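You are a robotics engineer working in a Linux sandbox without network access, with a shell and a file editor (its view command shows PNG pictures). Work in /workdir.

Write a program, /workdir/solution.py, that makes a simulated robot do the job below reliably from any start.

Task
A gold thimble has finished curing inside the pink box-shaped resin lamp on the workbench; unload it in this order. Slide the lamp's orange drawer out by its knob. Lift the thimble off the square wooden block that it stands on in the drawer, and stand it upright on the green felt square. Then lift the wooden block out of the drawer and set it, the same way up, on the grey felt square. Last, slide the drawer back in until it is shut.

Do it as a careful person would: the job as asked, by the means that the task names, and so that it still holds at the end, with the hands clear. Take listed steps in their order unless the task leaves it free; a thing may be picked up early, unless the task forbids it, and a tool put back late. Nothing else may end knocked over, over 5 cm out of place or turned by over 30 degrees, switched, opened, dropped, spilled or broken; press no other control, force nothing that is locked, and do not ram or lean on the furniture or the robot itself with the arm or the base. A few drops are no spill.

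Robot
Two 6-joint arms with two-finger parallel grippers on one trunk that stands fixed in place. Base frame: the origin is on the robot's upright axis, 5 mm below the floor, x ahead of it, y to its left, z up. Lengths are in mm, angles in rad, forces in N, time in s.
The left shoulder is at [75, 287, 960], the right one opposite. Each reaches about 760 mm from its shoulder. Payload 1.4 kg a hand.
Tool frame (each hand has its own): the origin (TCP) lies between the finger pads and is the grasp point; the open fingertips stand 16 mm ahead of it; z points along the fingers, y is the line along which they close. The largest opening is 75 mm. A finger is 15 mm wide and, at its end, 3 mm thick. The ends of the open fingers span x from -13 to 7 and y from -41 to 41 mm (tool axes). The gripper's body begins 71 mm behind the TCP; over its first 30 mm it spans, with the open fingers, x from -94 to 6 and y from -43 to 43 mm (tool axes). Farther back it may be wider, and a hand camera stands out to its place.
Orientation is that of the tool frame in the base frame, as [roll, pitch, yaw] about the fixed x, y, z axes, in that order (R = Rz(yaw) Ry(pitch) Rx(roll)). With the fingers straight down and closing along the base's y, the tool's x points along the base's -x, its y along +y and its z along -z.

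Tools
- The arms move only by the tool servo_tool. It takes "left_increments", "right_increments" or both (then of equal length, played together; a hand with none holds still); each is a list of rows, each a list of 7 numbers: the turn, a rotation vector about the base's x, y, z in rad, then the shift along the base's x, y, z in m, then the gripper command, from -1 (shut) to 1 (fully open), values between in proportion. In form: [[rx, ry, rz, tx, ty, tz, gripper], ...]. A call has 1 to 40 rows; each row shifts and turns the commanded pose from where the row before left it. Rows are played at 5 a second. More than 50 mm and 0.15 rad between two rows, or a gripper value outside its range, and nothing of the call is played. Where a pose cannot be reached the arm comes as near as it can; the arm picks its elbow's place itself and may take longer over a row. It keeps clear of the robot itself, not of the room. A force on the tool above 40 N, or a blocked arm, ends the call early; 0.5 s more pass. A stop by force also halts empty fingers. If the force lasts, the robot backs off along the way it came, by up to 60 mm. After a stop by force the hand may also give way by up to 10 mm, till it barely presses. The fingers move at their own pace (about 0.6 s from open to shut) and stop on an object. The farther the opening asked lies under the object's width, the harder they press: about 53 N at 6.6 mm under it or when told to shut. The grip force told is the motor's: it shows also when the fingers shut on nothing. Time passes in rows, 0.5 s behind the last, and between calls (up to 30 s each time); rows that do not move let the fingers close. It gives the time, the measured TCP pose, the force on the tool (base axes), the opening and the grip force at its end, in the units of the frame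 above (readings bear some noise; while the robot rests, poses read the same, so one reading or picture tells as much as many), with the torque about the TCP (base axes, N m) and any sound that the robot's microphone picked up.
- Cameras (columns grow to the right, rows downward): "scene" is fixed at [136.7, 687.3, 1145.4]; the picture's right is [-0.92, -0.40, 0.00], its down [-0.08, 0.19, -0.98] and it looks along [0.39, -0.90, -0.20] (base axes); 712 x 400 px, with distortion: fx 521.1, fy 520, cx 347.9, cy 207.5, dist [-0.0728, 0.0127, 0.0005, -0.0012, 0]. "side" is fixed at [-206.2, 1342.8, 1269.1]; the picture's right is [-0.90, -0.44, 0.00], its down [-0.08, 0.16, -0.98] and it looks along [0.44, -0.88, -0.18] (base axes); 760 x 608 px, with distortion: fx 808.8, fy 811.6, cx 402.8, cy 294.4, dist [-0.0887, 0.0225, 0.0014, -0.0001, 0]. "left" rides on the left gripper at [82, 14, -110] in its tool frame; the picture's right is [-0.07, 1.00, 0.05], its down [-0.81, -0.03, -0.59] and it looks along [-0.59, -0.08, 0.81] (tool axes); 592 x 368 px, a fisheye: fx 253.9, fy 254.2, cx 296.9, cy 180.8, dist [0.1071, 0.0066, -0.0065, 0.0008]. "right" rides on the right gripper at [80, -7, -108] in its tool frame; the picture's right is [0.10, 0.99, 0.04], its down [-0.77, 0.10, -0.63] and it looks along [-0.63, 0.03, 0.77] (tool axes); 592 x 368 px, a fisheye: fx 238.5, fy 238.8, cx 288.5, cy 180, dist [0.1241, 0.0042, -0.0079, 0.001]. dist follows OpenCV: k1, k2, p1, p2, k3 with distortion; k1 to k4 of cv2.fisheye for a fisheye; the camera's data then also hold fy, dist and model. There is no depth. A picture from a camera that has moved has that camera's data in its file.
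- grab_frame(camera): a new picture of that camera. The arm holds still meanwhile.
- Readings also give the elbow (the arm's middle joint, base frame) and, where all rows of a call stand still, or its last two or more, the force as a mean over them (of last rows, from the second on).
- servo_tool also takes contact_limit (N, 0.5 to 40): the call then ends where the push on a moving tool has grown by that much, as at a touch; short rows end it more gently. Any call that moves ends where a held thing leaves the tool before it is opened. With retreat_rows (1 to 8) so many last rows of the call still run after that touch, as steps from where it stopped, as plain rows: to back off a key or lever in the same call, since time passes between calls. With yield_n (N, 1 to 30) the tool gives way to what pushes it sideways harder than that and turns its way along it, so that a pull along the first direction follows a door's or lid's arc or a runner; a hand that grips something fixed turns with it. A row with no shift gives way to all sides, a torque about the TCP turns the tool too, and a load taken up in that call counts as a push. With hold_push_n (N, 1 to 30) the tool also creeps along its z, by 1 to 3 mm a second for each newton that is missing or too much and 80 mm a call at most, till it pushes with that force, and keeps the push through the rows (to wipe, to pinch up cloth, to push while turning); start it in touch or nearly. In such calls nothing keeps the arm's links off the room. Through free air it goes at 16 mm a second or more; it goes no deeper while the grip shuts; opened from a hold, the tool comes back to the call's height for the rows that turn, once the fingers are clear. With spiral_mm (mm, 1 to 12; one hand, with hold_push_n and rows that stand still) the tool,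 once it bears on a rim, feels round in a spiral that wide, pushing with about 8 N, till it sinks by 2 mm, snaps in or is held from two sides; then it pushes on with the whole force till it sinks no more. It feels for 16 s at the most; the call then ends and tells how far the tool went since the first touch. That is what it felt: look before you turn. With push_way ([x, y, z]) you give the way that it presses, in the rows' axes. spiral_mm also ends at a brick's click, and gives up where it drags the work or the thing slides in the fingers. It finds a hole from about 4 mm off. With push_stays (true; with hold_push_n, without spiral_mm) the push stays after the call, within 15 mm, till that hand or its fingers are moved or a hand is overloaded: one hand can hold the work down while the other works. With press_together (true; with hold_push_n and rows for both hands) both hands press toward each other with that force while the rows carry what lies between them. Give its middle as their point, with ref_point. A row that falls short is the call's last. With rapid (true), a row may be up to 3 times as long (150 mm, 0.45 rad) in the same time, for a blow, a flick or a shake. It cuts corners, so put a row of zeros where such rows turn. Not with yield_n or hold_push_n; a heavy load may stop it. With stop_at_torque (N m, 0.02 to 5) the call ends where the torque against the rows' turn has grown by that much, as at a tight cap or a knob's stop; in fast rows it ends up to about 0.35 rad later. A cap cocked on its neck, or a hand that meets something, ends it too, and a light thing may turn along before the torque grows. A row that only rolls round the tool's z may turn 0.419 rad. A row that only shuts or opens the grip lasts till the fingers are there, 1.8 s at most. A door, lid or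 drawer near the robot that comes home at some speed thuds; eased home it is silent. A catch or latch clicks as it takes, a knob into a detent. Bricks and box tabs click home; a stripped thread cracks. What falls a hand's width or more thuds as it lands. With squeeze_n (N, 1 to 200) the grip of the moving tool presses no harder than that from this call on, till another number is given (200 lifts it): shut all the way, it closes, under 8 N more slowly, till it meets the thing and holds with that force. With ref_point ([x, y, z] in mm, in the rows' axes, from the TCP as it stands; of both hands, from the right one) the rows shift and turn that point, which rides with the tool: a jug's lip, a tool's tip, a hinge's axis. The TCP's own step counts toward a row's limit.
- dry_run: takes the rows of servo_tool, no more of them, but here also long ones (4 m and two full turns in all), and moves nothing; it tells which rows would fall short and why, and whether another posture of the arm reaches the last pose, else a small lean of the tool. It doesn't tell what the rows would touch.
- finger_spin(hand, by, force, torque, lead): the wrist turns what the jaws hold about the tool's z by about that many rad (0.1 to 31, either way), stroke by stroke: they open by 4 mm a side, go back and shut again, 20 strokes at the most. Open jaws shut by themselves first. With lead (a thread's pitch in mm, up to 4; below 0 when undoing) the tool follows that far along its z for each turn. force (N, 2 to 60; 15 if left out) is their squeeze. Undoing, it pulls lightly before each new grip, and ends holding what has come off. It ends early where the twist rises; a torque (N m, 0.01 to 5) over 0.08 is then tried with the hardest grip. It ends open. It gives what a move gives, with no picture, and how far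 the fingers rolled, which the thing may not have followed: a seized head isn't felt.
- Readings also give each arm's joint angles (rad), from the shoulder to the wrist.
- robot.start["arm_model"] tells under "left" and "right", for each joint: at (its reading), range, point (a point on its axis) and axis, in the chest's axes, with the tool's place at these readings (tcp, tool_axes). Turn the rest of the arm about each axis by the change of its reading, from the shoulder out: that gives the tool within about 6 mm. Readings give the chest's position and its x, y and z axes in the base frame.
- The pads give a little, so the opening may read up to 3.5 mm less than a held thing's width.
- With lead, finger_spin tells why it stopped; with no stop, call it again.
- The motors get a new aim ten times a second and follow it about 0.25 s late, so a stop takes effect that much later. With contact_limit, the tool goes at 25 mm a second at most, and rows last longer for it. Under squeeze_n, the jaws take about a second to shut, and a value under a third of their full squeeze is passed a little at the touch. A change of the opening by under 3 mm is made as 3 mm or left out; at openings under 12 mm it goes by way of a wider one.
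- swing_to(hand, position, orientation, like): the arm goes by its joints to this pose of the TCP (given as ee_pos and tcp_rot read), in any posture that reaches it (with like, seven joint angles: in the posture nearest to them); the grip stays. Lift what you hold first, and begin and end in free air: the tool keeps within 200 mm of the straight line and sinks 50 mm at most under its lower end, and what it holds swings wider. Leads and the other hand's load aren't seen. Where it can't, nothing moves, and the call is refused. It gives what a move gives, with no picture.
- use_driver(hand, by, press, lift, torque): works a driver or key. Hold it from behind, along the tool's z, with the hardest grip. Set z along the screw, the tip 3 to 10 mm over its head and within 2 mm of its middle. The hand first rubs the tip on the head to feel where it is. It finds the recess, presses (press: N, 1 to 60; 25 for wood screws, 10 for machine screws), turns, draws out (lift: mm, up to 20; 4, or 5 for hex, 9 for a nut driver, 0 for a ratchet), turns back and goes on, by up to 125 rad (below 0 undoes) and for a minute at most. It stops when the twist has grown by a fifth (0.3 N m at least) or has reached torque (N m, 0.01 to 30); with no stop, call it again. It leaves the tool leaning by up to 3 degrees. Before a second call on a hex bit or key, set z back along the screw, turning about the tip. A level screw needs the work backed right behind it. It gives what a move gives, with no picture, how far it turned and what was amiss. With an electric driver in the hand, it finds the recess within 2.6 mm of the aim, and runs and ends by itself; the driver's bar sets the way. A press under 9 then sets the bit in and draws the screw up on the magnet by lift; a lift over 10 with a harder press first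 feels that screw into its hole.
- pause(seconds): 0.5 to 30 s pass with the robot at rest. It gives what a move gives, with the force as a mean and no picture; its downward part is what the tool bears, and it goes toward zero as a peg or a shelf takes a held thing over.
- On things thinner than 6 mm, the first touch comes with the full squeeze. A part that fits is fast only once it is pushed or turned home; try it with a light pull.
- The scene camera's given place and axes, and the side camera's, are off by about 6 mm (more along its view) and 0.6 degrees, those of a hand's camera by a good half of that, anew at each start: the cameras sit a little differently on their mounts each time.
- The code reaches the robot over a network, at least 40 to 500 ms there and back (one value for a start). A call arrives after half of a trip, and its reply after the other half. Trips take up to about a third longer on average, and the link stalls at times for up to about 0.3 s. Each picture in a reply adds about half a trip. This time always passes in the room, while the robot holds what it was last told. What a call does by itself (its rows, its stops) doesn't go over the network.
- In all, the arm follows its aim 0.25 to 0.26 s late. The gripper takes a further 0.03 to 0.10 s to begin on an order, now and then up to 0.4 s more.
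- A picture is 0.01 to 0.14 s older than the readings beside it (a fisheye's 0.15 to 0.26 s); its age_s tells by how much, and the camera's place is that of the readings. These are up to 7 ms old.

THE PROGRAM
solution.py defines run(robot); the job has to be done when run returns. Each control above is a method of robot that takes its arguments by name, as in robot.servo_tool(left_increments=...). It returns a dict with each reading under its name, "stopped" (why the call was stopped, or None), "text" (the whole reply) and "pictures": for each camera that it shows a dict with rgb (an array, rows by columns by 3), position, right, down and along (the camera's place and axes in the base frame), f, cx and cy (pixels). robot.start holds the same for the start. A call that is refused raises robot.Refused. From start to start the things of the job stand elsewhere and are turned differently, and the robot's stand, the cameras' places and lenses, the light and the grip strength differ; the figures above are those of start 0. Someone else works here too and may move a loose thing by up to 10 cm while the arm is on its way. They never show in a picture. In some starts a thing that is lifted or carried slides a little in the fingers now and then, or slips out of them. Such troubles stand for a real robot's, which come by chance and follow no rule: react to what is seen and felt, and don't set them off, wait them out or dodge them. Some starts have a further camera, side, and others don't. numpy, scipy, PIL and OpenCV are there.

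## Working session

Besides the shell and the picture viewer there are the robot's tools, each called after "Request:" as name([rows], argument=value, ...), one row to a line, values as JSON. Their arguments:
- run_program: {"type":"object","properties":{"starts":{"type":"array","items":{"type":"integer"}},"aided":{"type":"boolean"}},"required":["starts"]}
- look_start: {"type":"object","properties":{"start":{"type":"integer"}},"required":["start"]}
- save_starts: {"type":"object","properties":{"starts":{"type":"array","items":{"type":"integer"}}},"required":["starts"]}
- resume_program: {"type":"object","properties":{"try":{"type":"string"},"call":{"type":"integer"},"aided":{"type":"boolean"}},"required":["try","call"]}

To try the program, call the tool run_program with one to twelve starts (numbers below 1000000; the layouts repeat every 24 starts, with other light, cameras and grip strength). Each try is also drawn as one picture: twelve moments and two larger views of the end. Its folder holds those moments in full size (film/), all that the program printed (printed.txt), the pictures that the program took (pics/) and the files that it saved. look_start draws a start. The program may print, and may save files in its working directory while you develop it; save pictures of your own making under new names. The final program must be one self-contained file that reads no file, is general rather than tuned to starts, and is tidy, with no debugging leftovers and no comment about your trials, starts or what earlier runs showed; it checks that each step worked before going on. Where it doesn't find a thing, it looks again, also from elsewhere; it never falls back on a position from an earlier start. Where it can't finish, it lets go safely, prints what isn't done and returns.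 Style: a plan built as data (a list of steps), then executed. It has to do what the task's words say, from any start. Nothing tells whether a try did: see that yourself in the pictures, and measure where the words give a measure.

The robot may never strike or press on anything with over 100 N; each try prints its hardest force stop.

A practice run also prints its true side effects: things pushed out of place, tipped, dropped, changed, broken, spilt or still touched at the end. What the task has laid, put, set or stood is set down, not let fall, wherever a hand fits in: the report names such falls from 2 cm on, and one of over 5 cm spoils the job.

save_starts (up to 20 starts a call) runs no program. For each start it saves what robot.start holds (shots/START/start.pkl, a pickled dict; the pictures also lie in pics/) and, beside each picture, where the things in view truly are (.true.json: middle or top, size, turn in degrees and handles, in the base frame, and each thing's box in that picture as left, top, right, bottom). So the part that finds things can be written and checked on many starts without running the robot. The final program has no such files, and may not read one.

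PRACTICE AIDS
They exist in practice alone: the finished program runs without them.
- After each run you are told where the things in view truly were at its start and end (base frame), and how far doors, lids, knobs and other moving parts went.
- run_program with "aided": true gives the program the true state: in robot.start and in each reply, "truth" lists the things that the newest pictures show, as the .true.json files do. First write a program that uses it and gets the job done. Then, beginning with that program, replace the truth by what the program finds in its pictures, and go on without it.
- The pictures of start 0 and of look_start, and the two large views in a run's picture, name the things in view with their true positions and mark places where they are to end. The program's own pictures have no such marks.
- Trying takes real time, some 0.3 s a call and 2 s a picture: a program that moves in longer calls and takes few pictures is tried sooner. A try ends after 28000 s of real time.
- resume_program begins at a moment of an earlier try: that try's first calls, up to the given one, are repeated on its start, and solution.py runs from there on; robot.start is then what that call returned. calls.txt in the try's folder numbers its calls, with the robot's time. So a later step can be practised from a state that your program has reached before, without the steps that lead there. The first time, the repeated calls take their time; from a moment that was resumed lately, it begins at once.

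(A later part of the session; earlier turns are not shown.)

```bash
cd /workdir && cat src/30_arm.py src/40_scene.py
```

```text
# ---------------------------------------------------------------- arms

FRICTION_LAG = np.array([4, 3, 2, 6, 6, 3]) * 1e-3      # rad by which a moving joint trails its command
LAG_BY_REACH = np.array([0, 16, 10, 0, 0, 0]) * 1e-6    # more of that for each mm that the arm reaches out
STIFFNESS = np.array([80, 80, 80, 10, 10, 10]) * 1e3    # N mm per rad
WIDE_OPEN = 75


class Chain:
    """Kinematics of one arm."""

    def __init__(self, model, chest):
        self.used = [i for i, (low, high) in enumerate(model["range"]) if high > low]
        self.rest, self.limits = np.array(model["at"])[self.used], np.array(model["range"])[self.used].T
        self.points = chest @ np.array(model["point"])[self.used]
        self.axes = unit(np.array(model["axis"])[self.used]) @ chest.axes.T
        self.tool = chest @ Pose(model["tcp"], Rotation.from_matrix(np.array(model["tool_axes"]).T).as_matrix())

    def links(self, joints):
        """The tool's pose, and each joint's place and axis."""
        link, points, axes = Pose(), [], []
        for point, axis, angle in zip(self.points, self.axes, joints - self.rest):
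            points.append(link @ point)
            axes.append(link.axes @ axis)
            spin = turn(axis * angle)
            link = link @ Pose(point - spin @ point, spin)
        return link @ self.tool, np.array(points), np.array(axes)

    def pose(self, joints):
        return self.links(joints)[0]

    def solve(self, goal, joints=(0, 0.8, 1.2, 0.5, 1.57, 0)):
        """Joint angles that come nearest to a pose, and whether they reach it."""
        for _ in range(25):
            tool, points, axes = self.links(joints)
            miss = np.r_[goal.position - tool.position, 200 * turn_between(tool.axes, goal.axes)]
            if np.linalg.norm(miss) < 0.05:
                break
            slopes = np.c_[np.cross(axes, tool.position - points), 200 * axes]
            change = slopes @ np.linalg.solve(slopes.T @ slopes + 25 * np.eye(6), miss)
            joints = np.clip(joints + change * min(1, 0.4 / abs(change).max()), *self.limits)
        return joints, np.linalg.norm(miss) < 0.5


class Arm:
    """One arm as its motors read it. Its command leads the soft joints by their friction and load."""

    def __init__(self, robot, name, readings):
        self.robot, self.name, self.readings = robot, name, readings
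        self.side = 1 if name == "left" else -1
        chest = Pose(readings["chest position"], np.array(readings["chest axes"], float).T)
        self.chain = Chain(readings["arm_model"][name], chest)
        self.shoulder = self.chain.points[0]
        self.command, self.asked_opening, self.resting_joints = self.pose(), WIDE_OPEN, None
        self.camera_place = self.pose().inverse() @ readings["pictures"][name]["position"]

    def read(self, what):
        return np.array(self.readings[f"{self.name}_{what}"], float)

    def pose(self):
        return Pose(self.read("ee_pos"), Rotation.from_euler("xyz", self.read("tcp_rot")).as_matrix())

    def joints(self):
        return self.chain.solve(self.pose(), self.read("joint angles")[self.chain.used])[0]

    def play(self, commands, stride=40, **options):
        """Lead the command through these poses."""
        poses = path([self.command] + list(commands), stride)
        grip = 2 * self.asked_opening / WIDE_OPEN - 1
        rows = [np.r_[turn_between(a.axes, b.axes), (b.position - a.position) / 1000, grip].tolist()
                for a, b in zip(poses, poses[1:])]
        for first in range(0, len(rows), 40):
            reply = self.robot.servo_tool(**{f"{self.name}_increments": rows[first:first + 40]}, **options)
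            self.readings.update(reply)
            if reply["stopped"]:
                self.command = self.pose()
                raise Failed(reply["stopped"])
        self.command = poses[-1]

    def move(self, goals, stride):
        """Go through free air, in straight lines at `stride` mm a row, to where the joints read these angles."""
        joints, commands = self.joints(), []
        lag = self.chain.solve(self.command, joints)[0] - joints
        for goal in goals:
            line = path([self.chain.pose(joints), self.chain.pose(goal)], stride)
            for pose, blend in zip(line[1:], np.linspace(joints, goal, len(line))[1:]):
                onward = self.chain.solve(Pose(pose.position, self.chain.pose(blend).axes), blend)[0]
                most = FRICTION_LAG + LAG_BY_REACH * np.linalg.norm((pose.position - self.shoulder)[:2])
                lag, joints = np.clip(lag + 2.5 * (onward - joints), -most, most), onward
                commands.append(self.chain.pose(joints + lag))
        self.resting_joints = None
        self.play(commands)

    def trim(self, joints):
        """Correct the reckoned command if a move through free air has ended far from these joint angles."""
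        goal, pose = self.chain.pose(joints), self.pose()
        shift, spin = pose.position - goal.position, turn_between(goal.axes, pose.axes)
        if np.linalg.norm(shift) > 5 or np.linalg.norm(spin) > 1.5 * DEG:
            self.command = Pose(self.command.position + shift, turn(spin) @ self.command.axes)

    def press(self, force):
        """Let the fingertips, where they rest, bear on something with this force."""
        if self.resting_joints is None:
            self.resting_joints = self.joints()
        tool, points, axes = self.chain.links(self.resting_joints)
        strained = self.resting_joints + np.cross(axes, tool @ FINGERTIP - points) @ force / STIFFNESS
        present = self.chain.solve(self.command, self.resting_joints)[0]
        count = int(abs(strained - present).sum() / 0.07) + 2
        self.play(map(self.chain.pose, np.linspace(present, strained, count)[1:]))

    def grip(self, opening, **options):
        self.asked_opening = min(opening, WIDE_OPEN)
        self.play([self.command] * 5, **options)


# ---------------------------------------------------------------- where things are

PIXEL = 1 / 250    # rad
SUPPORTS = [("block", BLOCK), ("drawer", TRAY), ("green felt", PATCH), ("grey felt", PATCH), ("bench", BENCH)]
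CLEARLY_SEEN = {"thimble": 0.55, "block": 0.3}
THIMBLE_POSTURES = [np.eye(3)] + [turn(Z * yaw * DEG) @ turn(Y * LYING_TILT * DEG) for yaw in range(0, 360, 20)]


class Belief:
    """A Gaussian over named groups of numbers (mm and degrees)."""

    def __init__(self, slots, mean, spread):
        self.slots, self.mean, self.spread = slots, mean, spread

    @classmethod
    def of(cls, deviations):
        ends = np.cumsum([len(values) for values in deviations.values()])
        slots = dict(zip(deviations, np.split(np.arange(ends[-1]), ends[:-1])))
        return cls(slots, np.zeros(ends[-1]), np.diag(np.concatenate(list(deviations.values())) ** 2.0))

    def __getitem__(self, name):
        return self.mean[self.slots[name]]

    def deviations(self, name):
        return np.sqrt(np.diag(self.spread)[self.slots[name]])

    def at(self, mean):
        return Belief(self.slots, mean, self.spread)

    def reset(self, name, values, deviations):
        """This belief with one group set anew."""
        slot, mean, spread = self.slots[name], self.mean.copy(), self.spread.copy()
        spread[slot] = spread[:, slot] = 0
        mean[slot], spread[slot, slot] = values, np.square(deviations)
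        return Belief(self.slots, mean, spread)

    def loosened(self, name, deviations):
        """This belief with one group less certain."""
        slot, spread = self.slots[name], self.spread.copy()
        spread[slot, slot] += np.square(deviations)
        return Belief(self.slots, self.mean, spread)


def edge_misses(shape, points, slopes, outline):
    """Pair outline points with a shape's edges: their offsets and distances in pixels, and the offsets' slopes."""
    first, second = shape.edges(points)
    rays, outward = outline[:, 0], outline[:, 1]
    normals = np.cross(points[first], points[second])
    lengths = np.linalg.norm(normals, axis=1) + 1e-9
    normals /= lengths[:, None]
    offsets = rays @ normals.T
    beyond = np.maximum(rays @ np.cross(unit(points[first]), normals).T,
                        rays @ np.cross(normals, unit(points[second])).T).clip(0)
    gaps, skew = np.hypot(offsets, beyond) / PIXEL, 1 - outward @ normals.T
    edge = (gaps + 60 * (skew - 0.15).clip(0)).argmin(1)
    pairs = np.arange(len(rays)), edge
    rows = (np.einsum("spc,pc->ps", slopes[:, first[edge]], np.cross(points[second[edge]], rays))
            + np.einsum("spc,pc->ps", slopes[:, second[edge]], np.cross(rays, points[first[edge]])))
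    return offsets[pairs] / PIXEL, gaps[pairs], rows / lengths[edge, None] / PIXEL


def fit(prior, groups, shape, seen, outline):
    """Kalman update that lays a shape on an outline. `seen` gives its points in the camera's axes for a belief.

    Returns the new belief, how many outline points agree with it, and how surprising it is.
    """
    free = np.concatenate([prior.slots[name] for name in groups])
    firmness = np.linalg.inv(prior.spread[np.ix_(free, free)])
    carry = prior.spread[:, free] @ firmness
    change = np.zeros(len(free))
    for tolerances in ((30, 20), (12, 8, 5), (4, 3, 2), (1.5, 1.5, 1.5)):
        base, mean = change, prior.mean + carry @ change
        points = seen(prior.at(mean))
        slopes = np.array([(seen(prior.at(mean + 0.01 * nudge)) - points) / 0.01 for nudge in np.eye(len(mean))[free]])
        for tolerance in tolerances:
            offsets, gaps, rows = edge_misses(shape, points + np.tensordot(change - base, slopes, 1), slopes, outline)
            weights = 1 / (1 + (gaps / tolerance) ** 2) ** 2 / (tolerance * max(1.5, len(outline) / 50))
            total = firmness + rows.T @ (rows * weights[:, None])
            change = change - np.linalg.solve(total, firmness @ change + rows.T @ (weights * offsets))
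    spread = prior.spread + carry @ (np.linalg.inv(total) - prior.spread[np.ix_(free, free)]) @ carry.T
    belief = Belief(prior.slots, prior.mean + carry @ change, (spread + spread.T) / 2)
    return belief, int((gaps < 1.3).sum()), change @ firmness @ change


class Scene:
    """Where the things are, and how far each hand and its camera are off their readings."""

    PLAY = [0.12, 0.12, 0.12, 0.25, 0.35, 0.35]
    ANYWHERE = [150, 150, 40]

    def __init__(self, robot, arms):
        self.robot, self.arms = robot, arms
        deviations = {"bench": [40], "lamp": self.ANYWHERE, "slide": [10], "green felt": self.ANYWHERE,
                      "grey felt": self.ANYWHERE, "block": [2, 2, 0.5, 0.1, 0.1, 2],
                      "thimble": [6, 6, 0.5, 0.1, 0.1, 0.1], "thimble size": [6, 6]}
        for name in arms:
            deviations.update({f"{name} joints": [1, 2.5, 2.5, 2.5, 2.5, 3.5], f"{name} sag": [1, 1, 1],
                               f"{name} play": self.PLAY, f"{name} mount": [3, 2.5, 3, 0.35, 0.35, 0.35]})
        self.belief = Belief.of(deviations)
        self.belief.mean[self.belief.slots["bench"]] = robot.start["chest position"][2] - 100
        self.carrier = {"thimble": "drawer", "block": "drawer"}
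        self.seat = {"thimble": Pose(NEST + Z * BLOCK[1][2]), "block": Pose(NEST)}
        self.found, self.lost = set(), set()
        self.looked_from = {name: arm.joints() for name, arm in arms.items()}

    @property
    def slide(self):
        return self.belief["slide"][0]

    def joint_error(self, arm, joints, belief):
        points = arm.chain.links(joints)[1]
        levers = np.linalg.norm((points[5] - points[1:4])[:, :2], axis=1) / 300
        sag = np.r_[0, belief[f"{arm.name} sag"] * levers, 0, 0]
        return (belief[f"{arm.name} joints"] + belief[f"{arm.name} play"] + sag) * DEG

    def joints_for(self, arm, goal, elbow_bend):
        """What the joints have to read for the hand to be truly at a pose; None if that is at or beyond their limits."""
        true, reached = arm.chain.solve(goal)
        joints = true - self.joint_error(arm, true - self.joint_error(arm, true, self.belief), self.belief)
        spare = np.minimum(joints - arm.chain.limits[0], arm.chain.limits[1] - joints).min()
        return joints if reached and joints[2] > elbow_bend and spare > elbow_bend - 0.38 else None

    def pose(self, name, belief=None, joints=None):
        """The frame of a thing or a hand."""
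        belief = belief or self.belief
        if name in self.arms:
            arm = self.arms[name]
            joints = arm.joints() if joints is None else joints
            return arm.chain.pose(joints + self.joint_error(arm, joints, belief))
        if name == "bench":
            return Pose(Z * belief["bench"])
        if name == "drawer":
            return self.pose("lamp", belief) @ Pose(-X * belief["slide"])
        values = belief[name]
        if name in self.carrier:
            seat, carrier = self.seat[name], self.pose(self.carrier[name], belief, joints)
            return carrier @ Pose(seat.position + values[:3], turn(values[3:] * DEG) @ seat.axes)
        return Pose(np.r_[values[:2], belief["bench"]], turn(Z * values[2] * DEG))

    def groups(self, name):
        """The groups of the belief that the frame of a thing or a hand hangs on."""
        if name in self.arms:
            return [f"{name} {part}" for part in ("joints", "sag", "play", "mount")]
        if name in self.carrier:
            return [name, "thimble size"] + self.groups(self.carrier[name])
        return ["bench", "lamp", "slide"] if name == "drawer" else ["bench", name]

    def put(self, name, carrier, pose, deviations):
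        """From now on the thing rides, at this pose, with a hand or the drawer, or rests on the bench."""
        self.carrier[name], self.seat[name] = carrier, self.pose(carrier).inverse() @ pose
        self.belief = self.belief.reset(name, 0, deviations)

    def loosen(self, name, deviations):
        self.belief = self.belief.loosened(name, deviations)

    def landing(self, name, origin, ray, height):
        """Where a ray meets the middle of a thing that rests on something, and what carries the thing there."""
        for support, (low, high) in SUPPORTS:
            frame = self.pose(support)
            spot = origin + ray * (frame.position[2] + high[2] + height - origin[2]) / min(ray[2], -1e-3)
            local = (frame.inverse() @ spot)[:2]
            if support != name and (local > low[:2]).all() and (local < high[:2]).all():
                return spot, "drawer" if "drawer" in (support, self.carrier.get(support)) else "bench"
        return None, None

    def look(self, arm):
        """Take a picture with a hand's camera and learn from it."""
        view = View(self, arm, Picture(self.robot.grab_frame(camera=arm.name)["pictures"][arm.name], arm.pose()))
        self.belief = self.belief.reset(f"{arm.name} play", 0, self.PLAY)
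        self.loosen(f"{arm.name} joints", 0.3 * np.sqrt(abs(view.joints - self.looked_from[arm.name])))
        self.looked_from[arm.name] = view.joints
        for name in ("lamp", "green felt", "grey felt"):
            self.loosen(name, [0.7, 0.7, 0.2])
        for name, carrier in self.carrier.items():
            self.loosen(name, [1.5, 0.3, 1.5, 1, 3, 1] if carrier in self.arms else [0.5, 0.5, 0, 0, 0, 0.5])
        self.loosen("slide", 0.5)
        view.learn()
        self.found |= view.sighted
        return view


class View:
    """One picture's evidence about the scene."""

    def __init__(self, scene, arm, picture):
        self.scene, self.arm, self.picture, self.joints = scene, arm, picture, arm.joints()
        self.sighted = set()

    def mount(self, belief):
        error, mount = belief[f"{self.arm.name} mount"], self.picture.mount
        return Pose(mount.position + error[:3], turn(error[3:] * DEG) @ mount.axes)

    def camera(self, belief):
        return self.scene.pose(self.arm.name, belief, self.joints) @ self.mount(belief)

    def seen(self, name, belief, points=None, pose=None):
        """Points of a thing in the camera's axes."""
        points = SHAPES[name].points if points is None else points
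        if name == "thimble":
            points = points * (1 + belief["thimble size"][[0, 0, 1]] / 100)
        return self.camera(belief).inverse() @ (pose or self.scene.pose(name, belief, self.joints)) @ points

    def around(self, name, margin):
        """Mask of the picture within a margin (mm) of where a thing should be."""
        points = SHAPES[name].points
        box = corners(points.min(0) - margin, points.max(0) + margin)
        return self.picture.covered(self.seen(name, self.scene.belief, box))

    def match(self, name, outline, prior=None, least=20, share=0.5):
        """Take an outline for this thing if it fits, and learn from it."""
        if len(outline) < least:
            return False
        groups = dict.fromkeys(self.scene.groups(self.arm.name) + self.scene.groups(name))
        belief, agreeing, surprise = fit(prior or self.scene.belief, groups, SHAPES[name],
                                         lambda belief: self.seen(name, belief), outline)
        good = agreeing >= max(least, share * len(outline)) and surprise < 45
        if good:
            self.scene.belief = belief
            self.sighted.add(name)
        return good

    def spot(self, outline, height):
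        """Where an outline's middle is if it is at this height over the bench; None if that is out of the work area."""
        camera = self.camera(self.scene.belief)
        ray = camera.axes @ outline[:, 0].sum(0)
        if ray[2] < 0:
            spot = camera.position + ray * (self.scene.belief["bench"][0] + height - camera.position[2]) / ray[2]
            if 250 < spot[0] < 850 and abs(spot[1]) < 480:
                return spot
        return None

    def locate(self, name, group, outlines, height):
        """Find a thing that stands on the bench: where it was, or else wherever it is now."""
        scene, outlines = self.scene, list(outlines)
        if name in scene.found and any(self.match(name, outline) for outline in outlines):
            return True
        for outline in outlines:
            spot = self.spot(outline, height)
            if spot is not None:
                start = scene.belief[group] + np.r_[(spot - scene.pose(name).position)[:2], 0]
                if self.match(name, outline, scene.belief.reset(group, start, scene.ANYWHERE), 26, 0.65):
                    return True
        return False

    def learn_mount(self):
        """Correct the camera's place on the hand by the outline of the empty fingers."""
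        opening = self.arm.read("grip_width")
        if opening < 30 or self.arm.asked_opening < 30:
            return
        shape, scene = fingers(opening), self.scene
        points = self.mount(scene.belief).inverse() @ shape.points
        near = grown(np.any([self.picture.covered(half) for half in np.split(points, 2)], 0), 14)
        outline = self.picture.outline(self.picture.dark, ~near, holes=True)
        if len(outline) > 60:
            belief, agreeing, surprise = fit(scene.belief, [f"{self.arm.name} mount"], shape,
                                             lambda belief: self.mount(belief).inverse() @ shape.points, outline)
            if agreeing > 90 and surprise < 45:
                scene.belief = belief

    def thimble_guesses(self, near, radius):
        """For each posture of the thimble, how well it covers a gold patch near a place, and its pose there."""
        scene, picture, camera = self.scene, self.picture, self.camera(self.scene.belief)
        guesses = [(0, None)] * len(THIMBLE_POSTURES)
        for region in regions(picture.gold, 40):
            ray = camera.axes @ picture.rays(np.argwhere(region).mean(0)[::-1].copy())[0]
            middle = scene.landing("thimble", camera.position, ray, 9.5)[0]
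            if middle is None or np.linalg.norm(middle - near) > 3 * radius:
                continue
            for index, axes in enumerate(THIMBLE_POSTURES):
                pose = Pose(middle - 9.5 * axes[:, 2], axes)
                cover = picture.covered(self.seen("thimble", scene.belief, pose=pose))
                overlap = (cover & region).sum() / (cover | region).sum()
                if overlap > guesses[index][0]:
                    guesses[index] = overlap, pose
        return guesses

    def block_guess(self, pose, deviations, count):
        """How well the block's edges show at best near a pose, and its pose there."""
        camera = self.camera(self.scene.belief)
        random = np.random.default_rng(0)
        changes = random.normal(size=(count, 6)) * deviations
        for step in (4, 2.5, 1.5, 0.8, 0.4, 0):
            axes = Rotation.from_rotvec(changes[:, 3:] * DEG).as_matrix() @ pose.axes
            scores = self.picture.block_scores(camera.inverse() @ (pose.position + changes[:, :3]), camera.axes.T @ axes)
            best = np.argsort(0.004 * ((changes / deviations) ** 2).sum(1) - scores)[:40]
            guess = scores[best[0]], Pose(pose.position + changes[best[0], :3], axes[best[0]])
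            changes = changes[best].repeat(20, 0) + random.normal(size=(800, 6)) * np.minimum(step, deviations / 2)
        return guess

    def guesses(self, name, near, radius):
        if name == "thimble":
            return self.thimble_guesses(near, radius)
        foot = np.r_[near[:2], self.scene.belief["bench"] + 8]
        return [self.block_guess(Pose(foot), np.array([radius, radius, 5, 2, 2, 90]), 400 * radius)]

    def learn_block(self, hidden):
        deviations = np.hypot(self.scene.belief.deviations("block"), [2, 2, 1, 0.3, 0.3, 1])
        score, pose = self.block_guess(self.scene.pose("block"), deviations, 800)
        if score > CLEARLY_SEEN["block"]:
            region = self.picture.covered(self.seen("block", self.scene.belief, pose=pose))
            self.match("block", self.picture.outline(region, hidden), least=12)

    def learn(self):
        scene, picture = self.scene, self.picture
        self.learn_mount()
        self.locate("drawer", "lamp", picture.drawers(), KNOB[2])
        for name in ("green felt", "grey felt"):
            self.locate(name, name, picture.felts(name, self.around("block", 3)), PATCH[1][2])
        if "drawer" in self.sighted | scene.found:
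            any(self.match("lamp", outline, least=12) for outline in picture.displays(self.around("lamp", 40)))
        hidden = picture.dark | grown(picture.orange, 3)
        in_the_open = ["bench"] + ["drawer"] * bool(scene.slide > 60)
        if scene.carrier["thimble"] in in_the_open + [self.arm.name] and "thimble" not in scene.lost:
            near = self.around("thimble", 8)
            for region in regions(picture.gold & near, 40, 1):
                self.match("thimble", picture.outline(region, hidden | ~near, channels=[2]), least=12)
        if scene.carrier["block"] in in_the_open and "block" not in scene.lost:
            self.learn_block(hidden | self.around("thimble", 2))
```

```bash
cd /workdir && cat src/50_plan.py
```

```text
# ---------------------------------------------------------------- choosing hand poses

FELTS = {"thimble": "green felt", "block": "grey felt"}
# For each thing: the opening to come with, the grip in N, and the widths at which the fingers may stop on it.
GRIPS = {
    "thimble": dict(opening=40, squeeze=20, widths=(7, 25)),
    "block": dict(opening=WIDE_OPEN, squeeze=30, widths=(43, 56)),
    "knob": dict(opening=40, squeeze=35, widths=(16, 25)),
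}
JUST_OUT, FULLY_OUT = 88, 100
KNOB_ROOM = (KNOB - (6, 32, 14), KNOB + (20, 32, 10))
NEIGHBOURS = [([-45, 170, 0], [200, 400, 150]), ([-10, -400, 0], [200, -125, 70])]
SOLIDS = [("lamp", HOUSING), ("lamp", NEIGHBOURS[0]), ("lamp", NEIGHBOURS[1]), ("bench", BENCH),
          ("drawer", FRONT_PLATE), ("drawer", KNOB_ROOM), ("drawer", TRAY),
          ("thimble", ([-9, -9, 0], [9, 9, 23])), ("block", BLOCK)]
HULLS = {"thimble": lathe([(10, 2), (9, 10), (7, 20)], 12),
         "block": np.mgrid[-25:26:10, -25:26:10, 2:25:22].reshape(3, -1).T}
FINGER_SKIN = np.linspace(np.linspace([(-7, 0, 15), (-7, 2.6, 15)], [(6, 0, 16), (6, 2.6, 16)], 4),
                          np.linspace([(-67, 0, -66), (-67, 12, -66)], [(6, 0, -66), (6, 22, -66)], 4), 14).reshape(-1, 3)
GRIPPER_BODY = np.mgrid[-94:7:20, -43:44:43, -101:-70:30].reshape(3, -1).T
CAMERA_RADIUS = 20
CLUTTER_HEIGHT = 9
TOO_COSTLY = 400


def tightness(room):
    return 2 * (6 - room).clip(0) ** 2


class Solids:
    """Boxes to keep clear of: the known things, the fingers' room at the knob, and the bench beside the lamp."""

    def __init__(self, scene):
        self.boxes = [(name, scene.pose(name).inverse(), low, high) for name, (low, high) in SOLIDS]
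        self.bench = scene.belief["bench"][0]

    def room(self, points, shifts, apart):
        """For each shift of a set of points, its distance to the nearest solid except those named."""
        nearest = np.full(len(shifts), np.inf)
        for name, inverse, low, high in self.boxes:
            if name not in apart:
                local = inverse @ (shifts[:, None] + points)
                outside = np.maximum(low - local, local - high)
                distances = np.linalg.norm(outside.clip(0), axis=2) + outside.max(2).clip(max=0)
                nearest = np.minimum(nearest, distances.min(1))
        return nearest

    def crowding(self, arm, pose, opening, apart, shifts=np.zeros((1, 3))):
        """For each shift of a hand, the cost of its fingers, body and camera coming near to other things."""
        finger, camera = FINGER_SKIN + Y * opening / 2, pose @ [arm.camera_place]
        rooms = [self.room(pose @ np.vstack([finger, finger * (1, -1, 1)]), shifts, apart + ["bench"]),
                 self.room(pose @ GRIPPER_BODY, shifts, apart) - 7,
                 self.room(camera, shifts, apart) - CAMERA_RADIUS,
                 (camera + shifts)[:, 2] - self.bench - CLUTTER_HEIGHT - CAMERA_RADIUS]
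        return sum(map(tightness, rooms))


def cheapest(options, weigh):
    """The outcome of the best of (cost, ...) options; `weigh` gives an option's further cost and its outcome."""
    least, best = TOO_COSTLY, None
    for cost, *option in sorted(options, key=lambda entry: entry[0]):
        if cost < least:
            further, outcome = weigh(*option)
            if cost + further < least:
                least, best = cost + further, outcome
    if best is None:
        raise Failed("no hand can get there")
    return best


def strain(scene, arm, *poses):
    """A cost that rules out poses which an arm does not reach with ease."""
    return TOO_COSTLY * any(scene.joints_for(arm, pose, elbow_bend=0.52) is None for pose in poses)


def bearing(arm, position):
    return heading(position - arm.shoulder)


def fingertips_at(position, axes):
    return Pose(position - axes @ FINGERTIP, axes)


def stand_off(pose, back, up):
    """A hand's pose drawn back and up, without moving along the line on which the fingers close."""
    ahead = unit(np.cross(pose.axes[:, 1], Z))
    return pose.moved(np.cross(ahead, pose.axes[:, 1]) * up - ahead * back)


def plan_opening(scene, names):
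    """How far the drawer may stay out without being in the way of these things on their felts."""
    opening = FULLY_OUT
    for name, (low, high) in product(names, (FRONT_PLATE, KNOB_ROOM)):
        ahead, aside, _ = scene.pose("lamp").inverse() @ scene.pose(FELTS[name]).position
        radius = HULLS[name][:, 0].max() - 2
        if abs(aside) < high[1] + radius:
            opening = min(opening, low[0] - ahead - radius)
    return max(opening, JUST_OUT)


def plan_rest(scene, arm):
    """Where, in the lamp's frame, the steadying hand rests: on the front left of the top, far from the start key."""
    lamp, spot = scene.pose("lamp"), np.array([55, 40, HOUSING[1][2]])
    yaw = min(-28, bearing(arm, lamp @ spot) - heading(lamp.axes[:, 0]))

    def weigh(rest):
        return strain(scene, arm, lamp @ rest, lamp @ rest.moved(Z * 20)), rest

    return cheapest([(pitch, fingertips_at(spot, hand_axes(pitch, yaw))) for pitch in range(42, 88, 3)], weigh)


def plan_knob_grasp(scene, arm, widest):
    """The grasp on the knob, in the drawer's frame, rolled away from the steadying hand."""
    lamp, solids = scene.pose("lamp"), Solids(scene)
    stroke = -np.outer(np.linspace(0, widest, 8), lamp.axes[:, 0])
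    apart = ["drawer"] + [name for name in scene.carrier if scene.carrier[name] == "drawer"]

    def weigh(pitch, roll, yaw):
        axes = turn(Z * yaw * DEG) @ turn(X * roll * DEG) @ hand_axes(pitch, 0)
        grasp = Pose(KNOB - 6 * axes[:, 2], axes)
        crowded = solids.crowding(arm, lamp @ grasp, GRIPS["knob"]["opening"], apart, stroke).max()
        return crowded + strain(scene, arm, lamp @ grasp.moved(X * 10)), grasp

    angles = product(range(46, 78, 3), (36, 28), range(-16, 25, 8))
    return cheapest([(pitch + abs(yaw) - roll / 3, pitch, roll, yaw) for pitch, roll, yaw in angles], weigh)


def holds(name, thing, straight):
    """Ways to take a thing, as (cost, hand pose), for an arm that comes from this direction."""
    if name == "block":
        facing = heading(thing.axes[:, 0])
        for quarter, skew, short, pitch in product(range(4), (0, 6, 12), (0, 5, 10), range(18, 64, 3)):
            swing = (facing + 90 * quarter - straight + 180) % 360 - 180
            yaw = straight + swing - skew * np.sign(swing)
            tips = thing.position + turn(Z * yaw * DEG) @ (4 - short, 0, 11)
            if abs(swing) < 70:
                yield abs(pitch - 36) + skew + short / 2 + abs(swing) / 10, fingertips_at(tips, hand_axes(pitch, yaw))
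    elif thing.axes[2, 2] > 0.7:
        for swing, pitch in product(range(-45, 46, 15), range(18, 64, 3)):
            tips = thing.position + turn(Z * (straight + swing) * DEG) @ ((pitch - 43) / 4, 0, 4.5)
            yield abs(pitch - 36) + abs(swing) / 5, fingertips_at(tips, hand_axes(pitch, straight + swing))
    else:
        for sense, pitch in product((1, -1), range(-36, 57, 4)):
            axes = hand_axes(pitch, heading(sense * thing.axes[:, 2]))
            depth = (7 - 6.5 * abs(np.sin(pitch * DEG))) / np.cos(pitch * DEG)
            too_flat = abs(pitch + sense * LYING_TILT - 8) - 42
            cost = too_flat if too_flat < 20 else 60 + abs(pitch - 30) / 4
            yield cost, Pose(thing @ (Z * 10) + axes[:, 2] * (depth - FINGERTIP[2]), axes)


def plan_grasp(scene, name):
    """The arm and its grasp, in the thing's frame, with which a thing can be taken to its felt."""
    thing, target, solids = scene.pose(name), scene.pose(FELTS[name]).position, Solids(scene)
    apart = [name] + ["block"] * bool(thing.position[2] > scene.pose("block").position[2] + 20)

    def weigh(arm, grasp):
        cost = (strain(scene, arm, grasp, grasp.moved(Z * 40))
                or solids.crowding(arm, grasp, GRIPS[name]["opening"], apart)[0])
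        return cost, (arm, thing.inverse() @ grasp)

    arms = [arm for arm in scene.arms.values()
            if not strain(scene, arm, fingertips_at(target + Z * 30, hand_axes(52, bearing(arm, target))))]
    return cheapest([(cost + np.linalg.norm(target - arm.shoulder) / 20, arm, grasp) for arm in arms
                     for cost, grasp in holds(name, thing, bearing(arm, thing.position))], weigh)


def plan_set_down(scene, arm, name, opening):
    """The hand's pose that stands the held thing as near to its felt's middle as the drawer allows.

    A thimble that was taken lying and cannot be turned upright is laid down so that the next grasp can do it.
    """
    top, solids = scene.pose(FELTS[name]) @ (Z * PATCH[1][2]), Solids(scene)
    grasp = scene.pose(name).inverse() @ scene.pose(arm.name)
    straight = bearing(arm, top) - heading(np.cross(grasp.axes[:, 1], Z))
    shifts = lathe([(radius, 0) for radius in range(0, 31, 3)], 16)[15:]

    def weigh(swing, lean):
        axes = turn(Z * (straight + swing) * DEG) @ turn(grasp.axes[:, 1] * lean * DEG)
        stand = Pose(top + Z * 9 * abs(np.sin(lean * DEG)) - 10 * axes[:, 2] * (X + Y), axes)
        if strain(scene, arm, stand @ grasp, stand.moved(Z * 30) @ grasp):
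            return TOO_COSTLY, None
        costs = (np.linalg.norm(shifts, axis=1) + solids.crowding(arm, stand @ grasp, opening, [name], shifts)
                 + tightness(solids.room(stand @ HULLS[name], shifts, [name, "bench"])))
        pointing_away = 20 * (1 + axes[:, 2] @ unit(top - arm.shoulder)) * (abs(lean) == LYING_TILT)
        return costs.min() + pointing_away, stand.moved(shifts[costs.argmin()]) @ grasp

    leans = [0, 5, 10] + [15, 20, -5, -10, -15, -20, LYING_TILT, -LYING_TILT] * (name == "thimble")
    return cheapest([(abs(swing) / 10 + (swing / 30) ** 2 + abs(lean), swing, lean)
                     for swing, lean in product(range(-135, 136, 15), leans)], weigh)
```

```bash
cd /workdir && cat src/60_job.py; cat dev.py build.sh v.sh f.sh ed.py replay.py plantest.py
```

```text
# ---------------------------------------------------------------- the steps

# Places for the left hand to look from, mirrored for the right: position, pitch, yaw.
LOOKOUTS = [((380, 240, 1050), 30, -35), ((400, 200, 1050), 45, -20), ((330, 170, 1050), 18, -10)]
SAFE_HEIGHT, CARRY_HEIGHT = 135, 82     # over the bench
STEADY_FORCE, FIRM_FORCE = 18, 27
BENDING = [0.5, 1, 1, 3, 2, 1]          # degrees by which a load may put the joints off their readings
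SHUT = 1.5
ATTEMPTS = 5


class Job:
    """The steps of the job. Each checks its outcome and raises Failed if it did not come about."""

    def __init__(self, robot):
        readings = dict(robot.start)
        self.left, self.right = Arm(robot, "left", readings), Arm(robot, "right", readings)
        self.scene = Scene(robot, {"left": self.left, "right": self.right})
        self.taken_at = {}

    # moving

    def hand(self, arm):
        return self.scene.pose(arm.name)

    def joints_near(self, arm, goal):
        """Joint readings for a pose, with the fingers raised as far as it takes to reach there."""
        hinge = unit(np.cross(goal.position - arm.shoulder, Z))
        for lean in range(0, 51, 2):
            leaning = Pose(goal.position, turn(hinge * lean * DEG) @ goal.axes)
            joints = self.scene.joints_for(arm, leaning, elbow_bend=0.42)
            if joints is not None:
                return joints
        raise Failed(f"the {arm.name} hand cannot reach there")

    def go(self, arm, *goals, stride=25):
        arm.move([self.joints_near(arm, goal) for goal in goals], stride)

    def park(self, arm, lookout=LOOKOUTS[0]):
        (x, y, z), pitch, yaw = lookout
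        start, goal = self.hand(arm), Pose((x, y * arm.side, z), hand_axes(pitch, yaw * arm.side))
        rise = max(0, self.scene.belief["bench"][0] + SAFE_HEIGHT - start.position[2])
        if arm.name not in self.scene.carrier.values():
            arm.asked_opening = WIDE_OPEN
        self.go(arm, start.moved(Z * rise - X * rise / 4), goal, stride=30)
        arm.trim(self.joints_near(arm, goal))

    def approach(self, arm, name, goal, standoffs):
        """Come up to a pose in a thing's frame, looking from each stand-off (back, up); gives what was seen."""
        scene, sighted = self.scene, set()
        for back, up in standoffs:
            for _ in range(3):
                aim = scene.pose(name) @ goal
                self.go(arm, stand_off(aim, back, up), stride=20)
                sighted |= self.see(arm, name, "drawer", "lamp")
                if np.linalg.norm((scene.pose(name) @ goal).position - aim.position) < 25:
                    break
                if (back, up) != standoffs[0]:
                    raise Failed(f"the {name} has moved")
        aim, start = scene.pose(name) @ goal, self.hand(arm)
        self.go(arm, aim.toward(start, min(0.5, 8 / np.linalg.norm(aim.position - start.position))), stride=7)
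        sighted |= scene.look(arm).sighted
        if np.linalg.norm((scene.pose(name) @ goal).position - self.hand(arm).position) > 20:
            raise Failed(f"the hand did not get to the {name}")
        self.go(arm, scene.pose(name) @ goal, stride=4)
        return sighted

    def holding(self, arm, name):
        low, high = GRIPS[name]["widths"]
        return low < arm.read("grip_width") < high

    def check_hold(self, arm, name):
        if not self.holding(arm, name):
            raise Failed(f"the {name} is not between the fingers")

    # looking

    def see(self, arm, *names):
        sighted = self.scene.look(arm).sighted
        if sighted.isdisjoint(names):
            raise Failed(f"the {names[0]} is not to be seen")
        return sighted

    def survey(self, *needed):
        """Look from the free hands, from one place after another, till these things have been seen."""
        missing = set(needed)
        for lookout in LOOKOUTS:
            for arm in (self.left, self.right):
                if arm.name not in self.scene.carrier.values():
                    self.park(arm, lookout)
                    missing -= self.scene.look(arm).sighted
                    if lookout is not LOOKOUTS[0]:
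                        self.park(arm)
            if not missing:
                return
        raise Failed("not found: " + ", ".join(sorted(missing)))

    def examine(self, name, spot):
        """Look round a spot from three sides; if the thing shows from all of them, note how it lies."""
        scene, votes = self.scene, []
        arm = min(scene.arms.values(), key=lambda arm: np.linalg.norm(spot - arm.shoulder))
        for swing, radius in ((0, 50), (-25, 15), (25, 15)):
            over = Pose(np.r_[spot[:2], scene.belief["bench"]], hand_axes(15, bearing(arm, spot) + swing))
            shifts = np.outer(range(90, 200, 10), Z) - 20 * unit(spot - arm.shoulder)
            self.go(arm, over.moved(shifts[Solids(scene).crowding(arm, over, 100, [name], shifts - 10 * Z).argmin()]))
            scores, poses = zip(*scene.look(arm).guesses(name, spot, radius))
            if max(scores) < 0.75 * CLEARLY_SEEN[name]:
                break
            votes.append(scores)
            spot = poses[np.argmax(scores)].position
        self.park(arm)
        if len(votes) < 3 or np.mean(votes, 0).max() < CLEARLY_SEEN[name]:
            return False
        pose = poses[np.mean(votes, 0).argmax()]
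        scene.put(name, scene.landing(name, pose.position, -Z, 0)[1] or "bench", pose, [5, 5, 2, 2, 2, 10])
        scene.lost.discard(name)
        return True

    def search(self, name):
        """Find a lost thing: where it was last, or else wherever the lookouts show something like it."""
        last = self.scene.pose(name).position
        if self.examine(name, last):
            return
        for lookout, arm in product(LOOKOUTS, (self.left, self.right)):
            self.park(arm, lookout)
            score, pose = max(self.scene.look(arm).guesses(name, last, 130), key=lambda guess: guess[0])
            self.park(arm)
            if score > 0.75 * CLEARLY_SEEN[name] and self.examine(name, pose.position):
                return
        raise Failed(f"the {name} is not to be found")

    # the drawer

    def press_on_lamp(self, force):
        self.left.press(-Z * force)
        self.scene.loosen("left joints", BENDING)
        self.scene.look(self.left)

    def steady_lamp(self):
        """Hold the lamp down with the left hand, since it stands loose."""
        arm = self.left
        arm.asked_opening = 0
        self.approach(arm, "lamp", plan_rest(self.scene, arm), [(80, 45), (10, 16)])
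        height = arm.pose().position[2]
        arm.press(-Z * 2)
        if arm.pose().position[2] < height - 12:
            raise Failed("the hand does not rest on the lamp")
        self.press_on_lamp(STEADY_FORCE)

    def stroke(self, length, stride):
        """Draw the held knob out by about this much; gives how far the drawer is seen to have gone."""
        scene, arm = self.scene, self.right
        slide, hand, lamp = scene.slide, self.hand(arm), scene.pose("lamp")
        arm.play([arm.command.moved(-length * lamp.axes[:, 0])], stride)
        drawn = (hand.position - self.hand(arm).position) @ lamp.axes[:, 0]
        scene.belief = scene.belief.reset("slide", slide + drawn, abs(drawn) / 2 + 1)
        scene.loosen("lamp", [abs(drawn) / 2, 3, 2])
        self.see(arm, "drawer")
        scene.look(self.left)
        self.check_hold(arm, "knob")
        dragged = np.linalg.norm(scene.pose("lamp").position - lamp.position)
        if dragged > 20:
            raise Failed("the lamp goes along with the drawer")
        if dragged > 6:
            self.press_on_lamp(FIRM_FORCE)
        return abs(scene.slide - slide)

    def slide_to(self, opening):
        for count in range(10):
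            way = opening - self.scene.slide
            if abs(way) < 2:
                return
            self.stroke(way if abs(way) < 22 else np.sign(way) * min(abs(way) - 10, 40 if count else 25), stride=6)
        raise Failed("the drawer does not slide")

    def ease_home(self):
        """Push the nearly shut drawer slowly till it goes no farther."""
        for _ in range(4):
            gone = self.stroke(-4 - max(self.scene.slide, 0), stride=0.6)
            if self.scene.slide < -0.5 or gone < 0.7 and self.scene.slide < SHUT:
                return

    def slide_drawer(self, *openings):
        """Take the knob and slide the drawer to these openings while the other hand steadies the lamp."""
        scene, arm = self.scene, self.right
        self.steady_lamp()
        grasp = plan_knob_grasp(scene, arm, max(scene.slide, *openings))
        arm.asked_opening = GRIPS["knob"]["opening"]
        self.approach(arm, "drawer", grasp, [(60, 60), (22, 22)])
        arm.grip(0, squeeze_n=GRIPS["knob"]["squeeze"])
        self.check_hold(arm, "knob")
        for opening in openings:
            self.slide_to(opening or min(5, scene.slide))
            if not opening:
                self.ease_home()
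        self.let_go(arm)
        self.park(arm)
        self.let_go(self.left)
        scene.loosen("slide", 4)
        scene.loosen("lamp", [4, 3, 1])
        scene.look(self.left)
        self.park(self.left)
        scene.look(self.left)

    def open_drawer(self):
        self.slide_drawer(FULLY_OUT, plan_opening(self.scene, FELTS))
        if self.scene.slide < JUST_OUT - 6:
            raise Failed("the drawer is not out")

    def shut_drawer(self):
        self.slide_drawer(0)
        if self.scene.slide > SHUT:
            raise Failed("the drawer is not shut")

    # the thimble and the block

    def pick(self, name):
        scene = self.scene
        arm, grasp = plan_grasp(scene, name)
        arm.asked_opening = GRIPS[name]["opening"]
        height = (scene.pose(name) @ grasp).position[2] - scene.belief["bench"][0]
        self.go(arm, stand_off(scene.pose(name) @ grasp, 40, SAFE_HEIGHT + 10 - height))
        sighted = self.approach(arm, name, grasp, [(40, 75), (10, 36)])
        scene.lost.add(name)
        if name not in sighted and scene.carrier[name] == "bench":
            raise Failed(f"the {name} is not where it was")
        arm.grip(0, squeeze_n=GRIPS[name]["squeeze"])
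        self.check_hold(arm, name)
        scene.lost.discard(name)
        scene.put(name, arm.name, scene.pose(name), [2, 2, 2, 4, 4, 4])
        start = self.taken_at[name] = self.hand(arm)
        lift = scene.belief["bench"][0] + CARRY_HEIGHT - (scene.pose(name) @ SHAPES[name].points)[:, 2].min()
        self.go(arm, start.moved(Z * 20), start.moved(Z * lift - X * 8), stride=10)
        self.check_hold(arm, name)
        scene.look(arm)

    def place(self, name):
        scene, felt = self.scene, FELTS[name]
        arm = scene.arms[scene.carrier[name]]
        opening = min(WIDE_OPEN, arm.read("grip_width") + 14)
        for up, stride in ((CARRY_HEIGHT - PATCH[1][2], 18), (25, 6), (-3, 6)):
            aim = scene.pose(felt).position
            self.go(arm, plan_set_down(scene, arm, name, opening).moved(Z * up), stride=stride)
            self.check_hold(arm, name)
            if felt not in scene.look(arm).sighted and up > 0:
                self.survey(felt)
            if np.linalg.norm(scene.pose(felt).position - aim) > 15:
                raise Failed(f"the {felt} has moved")
        arm.grip(opening)
        scene.put(name, "bench", scene.pose(name), [4, 4, 2, 4, 4, 4])
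        self.go(arm, self.hand(arm).moved(Z * 40 - X * 8), stride=8)
        if name not in scene.look(arm).sighted or not self.on_felt(name):
            scene.lost.add(name)
        self.park(arm)
        scene.look(arm)

    def on_felt(self, name):
        pose = self.scene.pose(FELTS[name]).inverse() @ self.scene.pose(name)
        return abs(pose.position[:2]).max() < 32 and pose.position[2] < 14 and pose.axes[2, 2] > np.cos(15 * DEG)

    def transfer(self, name):
        """Take a thing from wherever it is to its felt."""
        scene = self.scene
        if name in scene.lost:
            self.search(name)
        if scene.carrier[name] not in scene.arms:
            opening = plan_opening(scene, [name])
            if scene.slide > opening + 6 or scene.carrier[name] == "drawer" and scene.slide < JUST_OUT - 8:
                self.slide_drawer(opening)
            self.pick(name)
        self.place(name)
        if name in scene.lost:
            self.search(name)
        if not self.on_felt(name):
            raise Failed(f"the {name} does not stand on the {FELTS[name]}")

    # after trouble

    def let_go(self, arm):
        """Take a hand off whatever it presses on or grips."""
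        if arm.resting_joints is not None:
            arm.press(np.zeros(3))
            self.scene.loosen(f"{arm.name} joints", BENDING)
        elif arm.asked_opening == 0:
            arm.grip(arm.read("grip_width") + 19)
        self.go(arm, stand_off(self.hand(arm), 15, 35), stride=10)

    def withdraw(self, arm, keep):
        """Get a hand clear. What it still holds is kept aloft, or else put back where it was taken."""
        scene = self.scene
        for name in [name for name in scene.carrier if scene.carrier[name] == arm.name]:
            arm.grip(0)
            if self.holding(arm, name):
                rise = scene.belief["bench"][0] + CARRY_HEIGHT - scene.pose(name).position[2]
                self.go(arm, self.hand(arm).moved(Z * rise), stride=10)
                if keep:
                    return
                self.go(arm, self.taken_at[name].moved(Z * 70), self.taken_at[name], stride=8)
            scene.put(name, "bench", scene.pose(name), 1)
            scene.lost.add(name)
        if self.hand(arm).position[2] < scene.belief["bench"][0] + SAFE_HEIGHT:
            self.let_go(arm)
        self.park(arm)
        scene.loosen("slide", 5)
        scene.look(arm)


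PLAN = [
    ("find the lamp and the felts", Job.survey, ("drawer", "green felt", "grey felt")),
    ("slide the drawer out", Job.open_drawer, ()),
    ("stand the thimble on the green felt", Job.transfer, ("thimble",)),
    ("set the block on the grey felt", Job.transfer, ("block",)),
    ("slide the drawer shut", Job.shut_drawer, ()),
]


def succeeds(robot, words, step, *arguments):
    try:
        step(*arguments)
    except (Failed, robot.Refused) as trouble:
        print(f"Trouble with '{words}': {trouble}")
        return False
    return True


def run(robot):
    job = Job(robot)
    for index, (words, step, arguments) in enumerate(PLAN):
        for attempt in range(1, ATTEMPTS + 1):
            if succeeds(robot, words, step, job, *arguments):
                print(f"Done: {words}")
                break
            for arm in (job.right, job.left):
                succeeds(robot, f"get the {arm.name} hand clear", job.withdraw, arm, attempt < ATTEMPTS)
        else:
            print("Not done: " + "; ".join(entry[0] for entry in PLAN[index:]))
            return

# ---- dev harness: logs every call, prints estimates against the truth
import pickle,traceback,sys
np.set_printoptions(linewidth=250,suppress=True,precision=1)
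REPLAY=0;CALLS=[];LOOKS=[];TR={}
class Spy:
    def __init__(s,r):s.r=r;s.start=r.start;s.Refused=r.Refused
    def servo_tool(s,**k):
        o=s.r.servo_tool(**k);CALLS.append(('servo',k,{a:b for a,b in o.items() if a!='pictures'}))
        ex={a:b for a,b in o.items() if a not in s.start and 'allow a turn' not in a and 'mean force' not in a and 'stops so' not in a}
        if ex or o['stopped']:print('   !!',o['stopped'],{a:b for a,b in ex.items() if 'stopped' not in a})
        return o
    def grab_frame(s,**k):
        o=s.r.grab_frame(**k);CALLS.append(('grab',k,dict(o)))
        for t in o.get('truth',[]):TR[t['name']]=t
        return o
_look=Scene.look
def look(S,arm,*a,**k):
    FITS.clear();h0=S.pose(arm.name).inverse();b={n:h0@S.pose(n).position for n in SHAPES};GS.clear();V=_look(S,arm,*a,**k);seen=V.sighted;CAMS.append((V.camera(S.belief).position,V.camera(S.belief).axes,{n:(S.pose(n).position,S.pose(n).axes) for n in list(SHAPES)+["bench"]},dict(S.carrier),S.belief["thimble size"]));h=S.pose(arm.name).inverse();o=CALLS[-1][2];T={t['name']:t for t in o.get('truth',[])}
    LOOKS.append((arm.name,o['pictures'][arm.name],[(f[0],f[1].parts,f[1].senses,f[2],f[3]) for f in FITS]))
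    print(f'  L{len(LOOKS)-1}',arm.name[0],'|',', '.join(f[0] for f in FITS),*GS,'| jump',*[f"{n[:5]} {np.linalg.norm(h@S.pose(n).position-b[n]):.1f}" for n in sorted(seen)],'| slide %.1f'%S.slide,'lamp',S.belief['lamp'])
    tr=T.get('resin lamp tray')
    if tr:
        u=-unit(np.array(tr['axis']));print('       true slide',tr['now'],'lamp',(np.array(tr['handles'][0])+u*tr['now']),'%.1f'%heading(u),*[f"{n[-5:]} {T[n]['centre'][:2]} z{T[n]['foot_top_z'][0]-TR.setdefault('z',tr['handles'][0][2]-35):.0f} t{T[n]['tilt']}" for n in('thimble','printing block') if n in T])
    for n in('thimble','block'):
        t=T.get(n if n=='thimble' else 'printing block')
        if S.carrier[n]!='drawer' and (n in seen or S.carrier[n]==arm.name):
            p=S.pose(n);print('       est',n,S.carrier[n],p.position-Z*S.belief['bench'],'tilt %.0f'%(np.arccos(min(1,p.axes[2,2]))/DEG),'true',t and (t['centre'][:2],t['foot_top_z'][0]-TR['z'],t['tilt']))
    return V
GS=[];CAMS=[];_bg=View.block_guess
def bg(V,*a):
    r=_bg(V,*a);GS.append("B%.2f"%r[0]);return r
View.block_guess=bg
_gs=View.guesses
def gs(V,*a):
    r=_gs(V,*a);i=np.argmax([g[0] for g in r]);print("    guess",a[0],i,"%.2f up %.2f"%(r[i][0],r[0][0]),r[i][1] and r[i][1].position-Z*V.scene.belief["bench"]);return r
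View.guesses=gs
Scene.look=look
_move=Arm.move
def move(A,goals,*a,**k):
    r=_move(A,goals,*a,**k);g=A.chain.pose(goals[-1]);p=A.pose()
    print('  go',A.name[0],'t%.0f'%A.readings['time'],g.position.round(),'pitch %.0f yaw %.0f'%(np.arccos(-g.axes[2,2])/DEG,heading(g.axes[:,2])),'err',p.position-g.position,turn_between(g.axes,p.axes)/DEG,'F',A.read('ft_force'),'w',A.read('grip_width'));return r
Arm.move=move
_press=Arm.press
def press(A,f,*a,**k):
    p=A.pose();r=_press(A,f,*a,**k);print('  press',A.name[0],f,'moved',A.pose().position-p.position,turn_between(p.axes,A.pose().axes)/DEG,'F',A.read('ft_force'));return r
Arm.press=press
_grip=Arm.grip
def grip(A,*a,**k):
    p=A.pose();r=_grip(A,*a,**k);print('  grip',A.name[0],a,r,A.read('finger_force'),'moved',A.pose().position-p.position);return r
Arm.grip=grip
_run=run
def run(robot):
    out=sys.stdout
    if not REPLAY:sys.stdout=open('dev.txt','w')
    try:_run(Spy(robot))
    except Exception:print('EXC',[(f.name,f.lineno) for f in traceback.extract_tb(sys.exc_info()[2])][2:],sys.exc_info()[1])
    finally:
        if not REPLAY:pickle.dump((CALLS,LOOKS,dict(robot.start,cams=CAMS)),open('log.pkl','wb'));sys.stdout.close();sys.stdout=out
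#!/bin/sh
cd /workdir
if [ "$1" = dev ]; then cat src/*.py ovl.py dev.py $2 > solution.py; else cat src/*.py > solution.py; fi
python -m py_compile solution.py && wc -l solution.py
#!/bin/sh
# v.sh RUN [from-pattern] : condensed dev log
cd /workdir; sed -n "/${2:-.}/,\$p" runs/$1/dev.txt | sed 's/  */ /g; s/\[ /[/g; s/ \]/]/g; s/\. / /g; s/\.\]/]/g' | cut -c1-${W:-190}
#!/bin/sh
# f.sh RUN pattern : very condensed log
W=300 ./v.sh "$1" "$2" | sed 's/| jump[^|]*|/|/; s/ s[0-9],/,/g; s/fing [0-9/]*,//; s/\(err \[[^]]*\]\) \[[^]]*\]/\1/' | grep -v 'go . t.* 10[456][0-9]\]' | cut -c1-${W:-135}
def sub(f,a,b):
    import glob
    f=glob.glob(f'src/{f}*')[0] if f.isdigit() else f
    s=open(f).read();assert s.count(a)==1,(f,s.count(a),a);open(f,'w').write(s.replace(a,b))
def cut(f,a,b,new):
    import glob;f=glob.glob(f'src/{f}*')[0];s=open(f).read();i=s.index(a);j=s.index(b,i) if b else len(s);open(f,'w').write(s[:i]+new+s[j:])
# replay.py RUN [stop_call] : run current sources on a logged run's replies (exec 'hook' afterwards via -i)
import sys,glob,pickle
for f in sorted(glob.glob('src/*.py'))+['ovl.py','dev.py']:exec(compile(open(f).read(),f,'exec'))
REPLAY=1
class Done(BaseException):pass
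class Rep:
    class Refused(Exception):pass
    def __init__(s,run,stop=10**9):s.C,_,s.start=pickle.load(open(f'runs/{run}/log.pkl','rb'));s.i=0;s.stop=stop
    def nxt(s,k):
        if s.i>=min(s.stop,len(s.C)) or s.C[s.i][0]!=k:raise Done()
        s.i+=1;return s.C[s.i-1][2]
    def servo_tool(s,**k):return s.nxt('servo')
    def grab_frame(s,**k):return s.nxt('grab')
_init=Job.__init__
def init(s,r):
    global J;J=s;_init(s,r)
Job.__init__=init
def replay(name,stop=10**9,quiet=True):
    import io,contextlib
    CALLS.clear();LOOKS.clear();TR.clear();buf=io.StringIO()
    with contextlib.redirect_stdout(buf if quiet else sys.stdout):
        try:run(Rep(name,stop))
        except Done:pass
    return J,buf.getvalue()
import sys,time
from data import *
for f in sorted(glob.glob('src/[1-5]*.py')):exec(compile(open(f).read(),f,'exec'))
np.set_printoptions(linewidth=220,suppress=True,precision=0)
class R:pass
_f=cheapest
def cheapest(o,w):
    o=list(o);global COST;COST=1e9;c={id(x[1:][-1]) if not isinstance(x[-1],int) else tuple(x[1:]):x[0] for x in o}
    def w2(*a):
        global COST;r=w(*a);COST=min(COST,r[0]+c[id(a[-1]) if not isinstance(a[-1],int) else a]);return r
    return _f(o,w2)
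pit=lambda p:'%.0f/%.0f'%(np.arccos(-p.axes[2,2])/DEG,heading(p.axes[:,2]))
for s in range(24):
    st=shot(s);r=R();r.start=st;arms={n:Arm(r,n,dict(st)) for n in('left','right')};S=Scene(r,arms);T=st['truth'];t0=time.time()
    tr=[t for t in T if t['name']=='resin lamp tray'][0];k=tr['handles'][0];B=S.belief
    B.mean[B.slots['lamp']]=k[0],k[1],heading(-np.array(tr['axis']));B.mean[B.slots['bench']]=k[2]-35;B.mean[B.slots['slide']]=88 if s in(9,16,17,19,21) else 102
    for n,f in zip(('green felt','grey felt'),sorted([t for t in T if t['name']=='felt patch'],key=lambda t:t['centre'][1])):B.mean[B.slots[n]]=*f['centre'][:2],f['yaw']
    B.mean[B.slots['slide']]=plan_opening(S,FELTS)
    out=[s,'%.0f'%S.slide,pit(plan_rest(S,arms['left']))]
    try:
      for n,f,w in(('thimble','green felt',30),('block','grey felt',63)):
        a,g=plan_grasp(S,n);h=S.pose(n)@g;out+=['|',n[:3],a.name[0],pit(g),'cr%.0f'%Solids(S).crowding(a,h,GRIPS[n]['opening'],['thimble','block'])[0]]
        q=a.chain.solve(h)[0];a.joints=lambda q=q:q;S.put(n,a.name,S.pose(n),1)
        p=plan_set_down(S,a,n,w)@g.inverse();out+=['->',(p.position-S.pose(f).position)[:2],pit(p@g),'cr%.0f'%Solids(S).crowding(a,p@g,w,[n])[0],'c%.0f'%COST]
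        S.put(n,'bench',p,1)
      g=plan_knob_grasp(S,arms['right'],S.slide);out+=['| knob',pit(g),'c%.0f'%COST,'cam%.0f'%(g@arms['right'].camera_place)[2]]
    except Failed as e:out+=[e]
    print(*out,'%.1fs'%(time.time()-t0))
```

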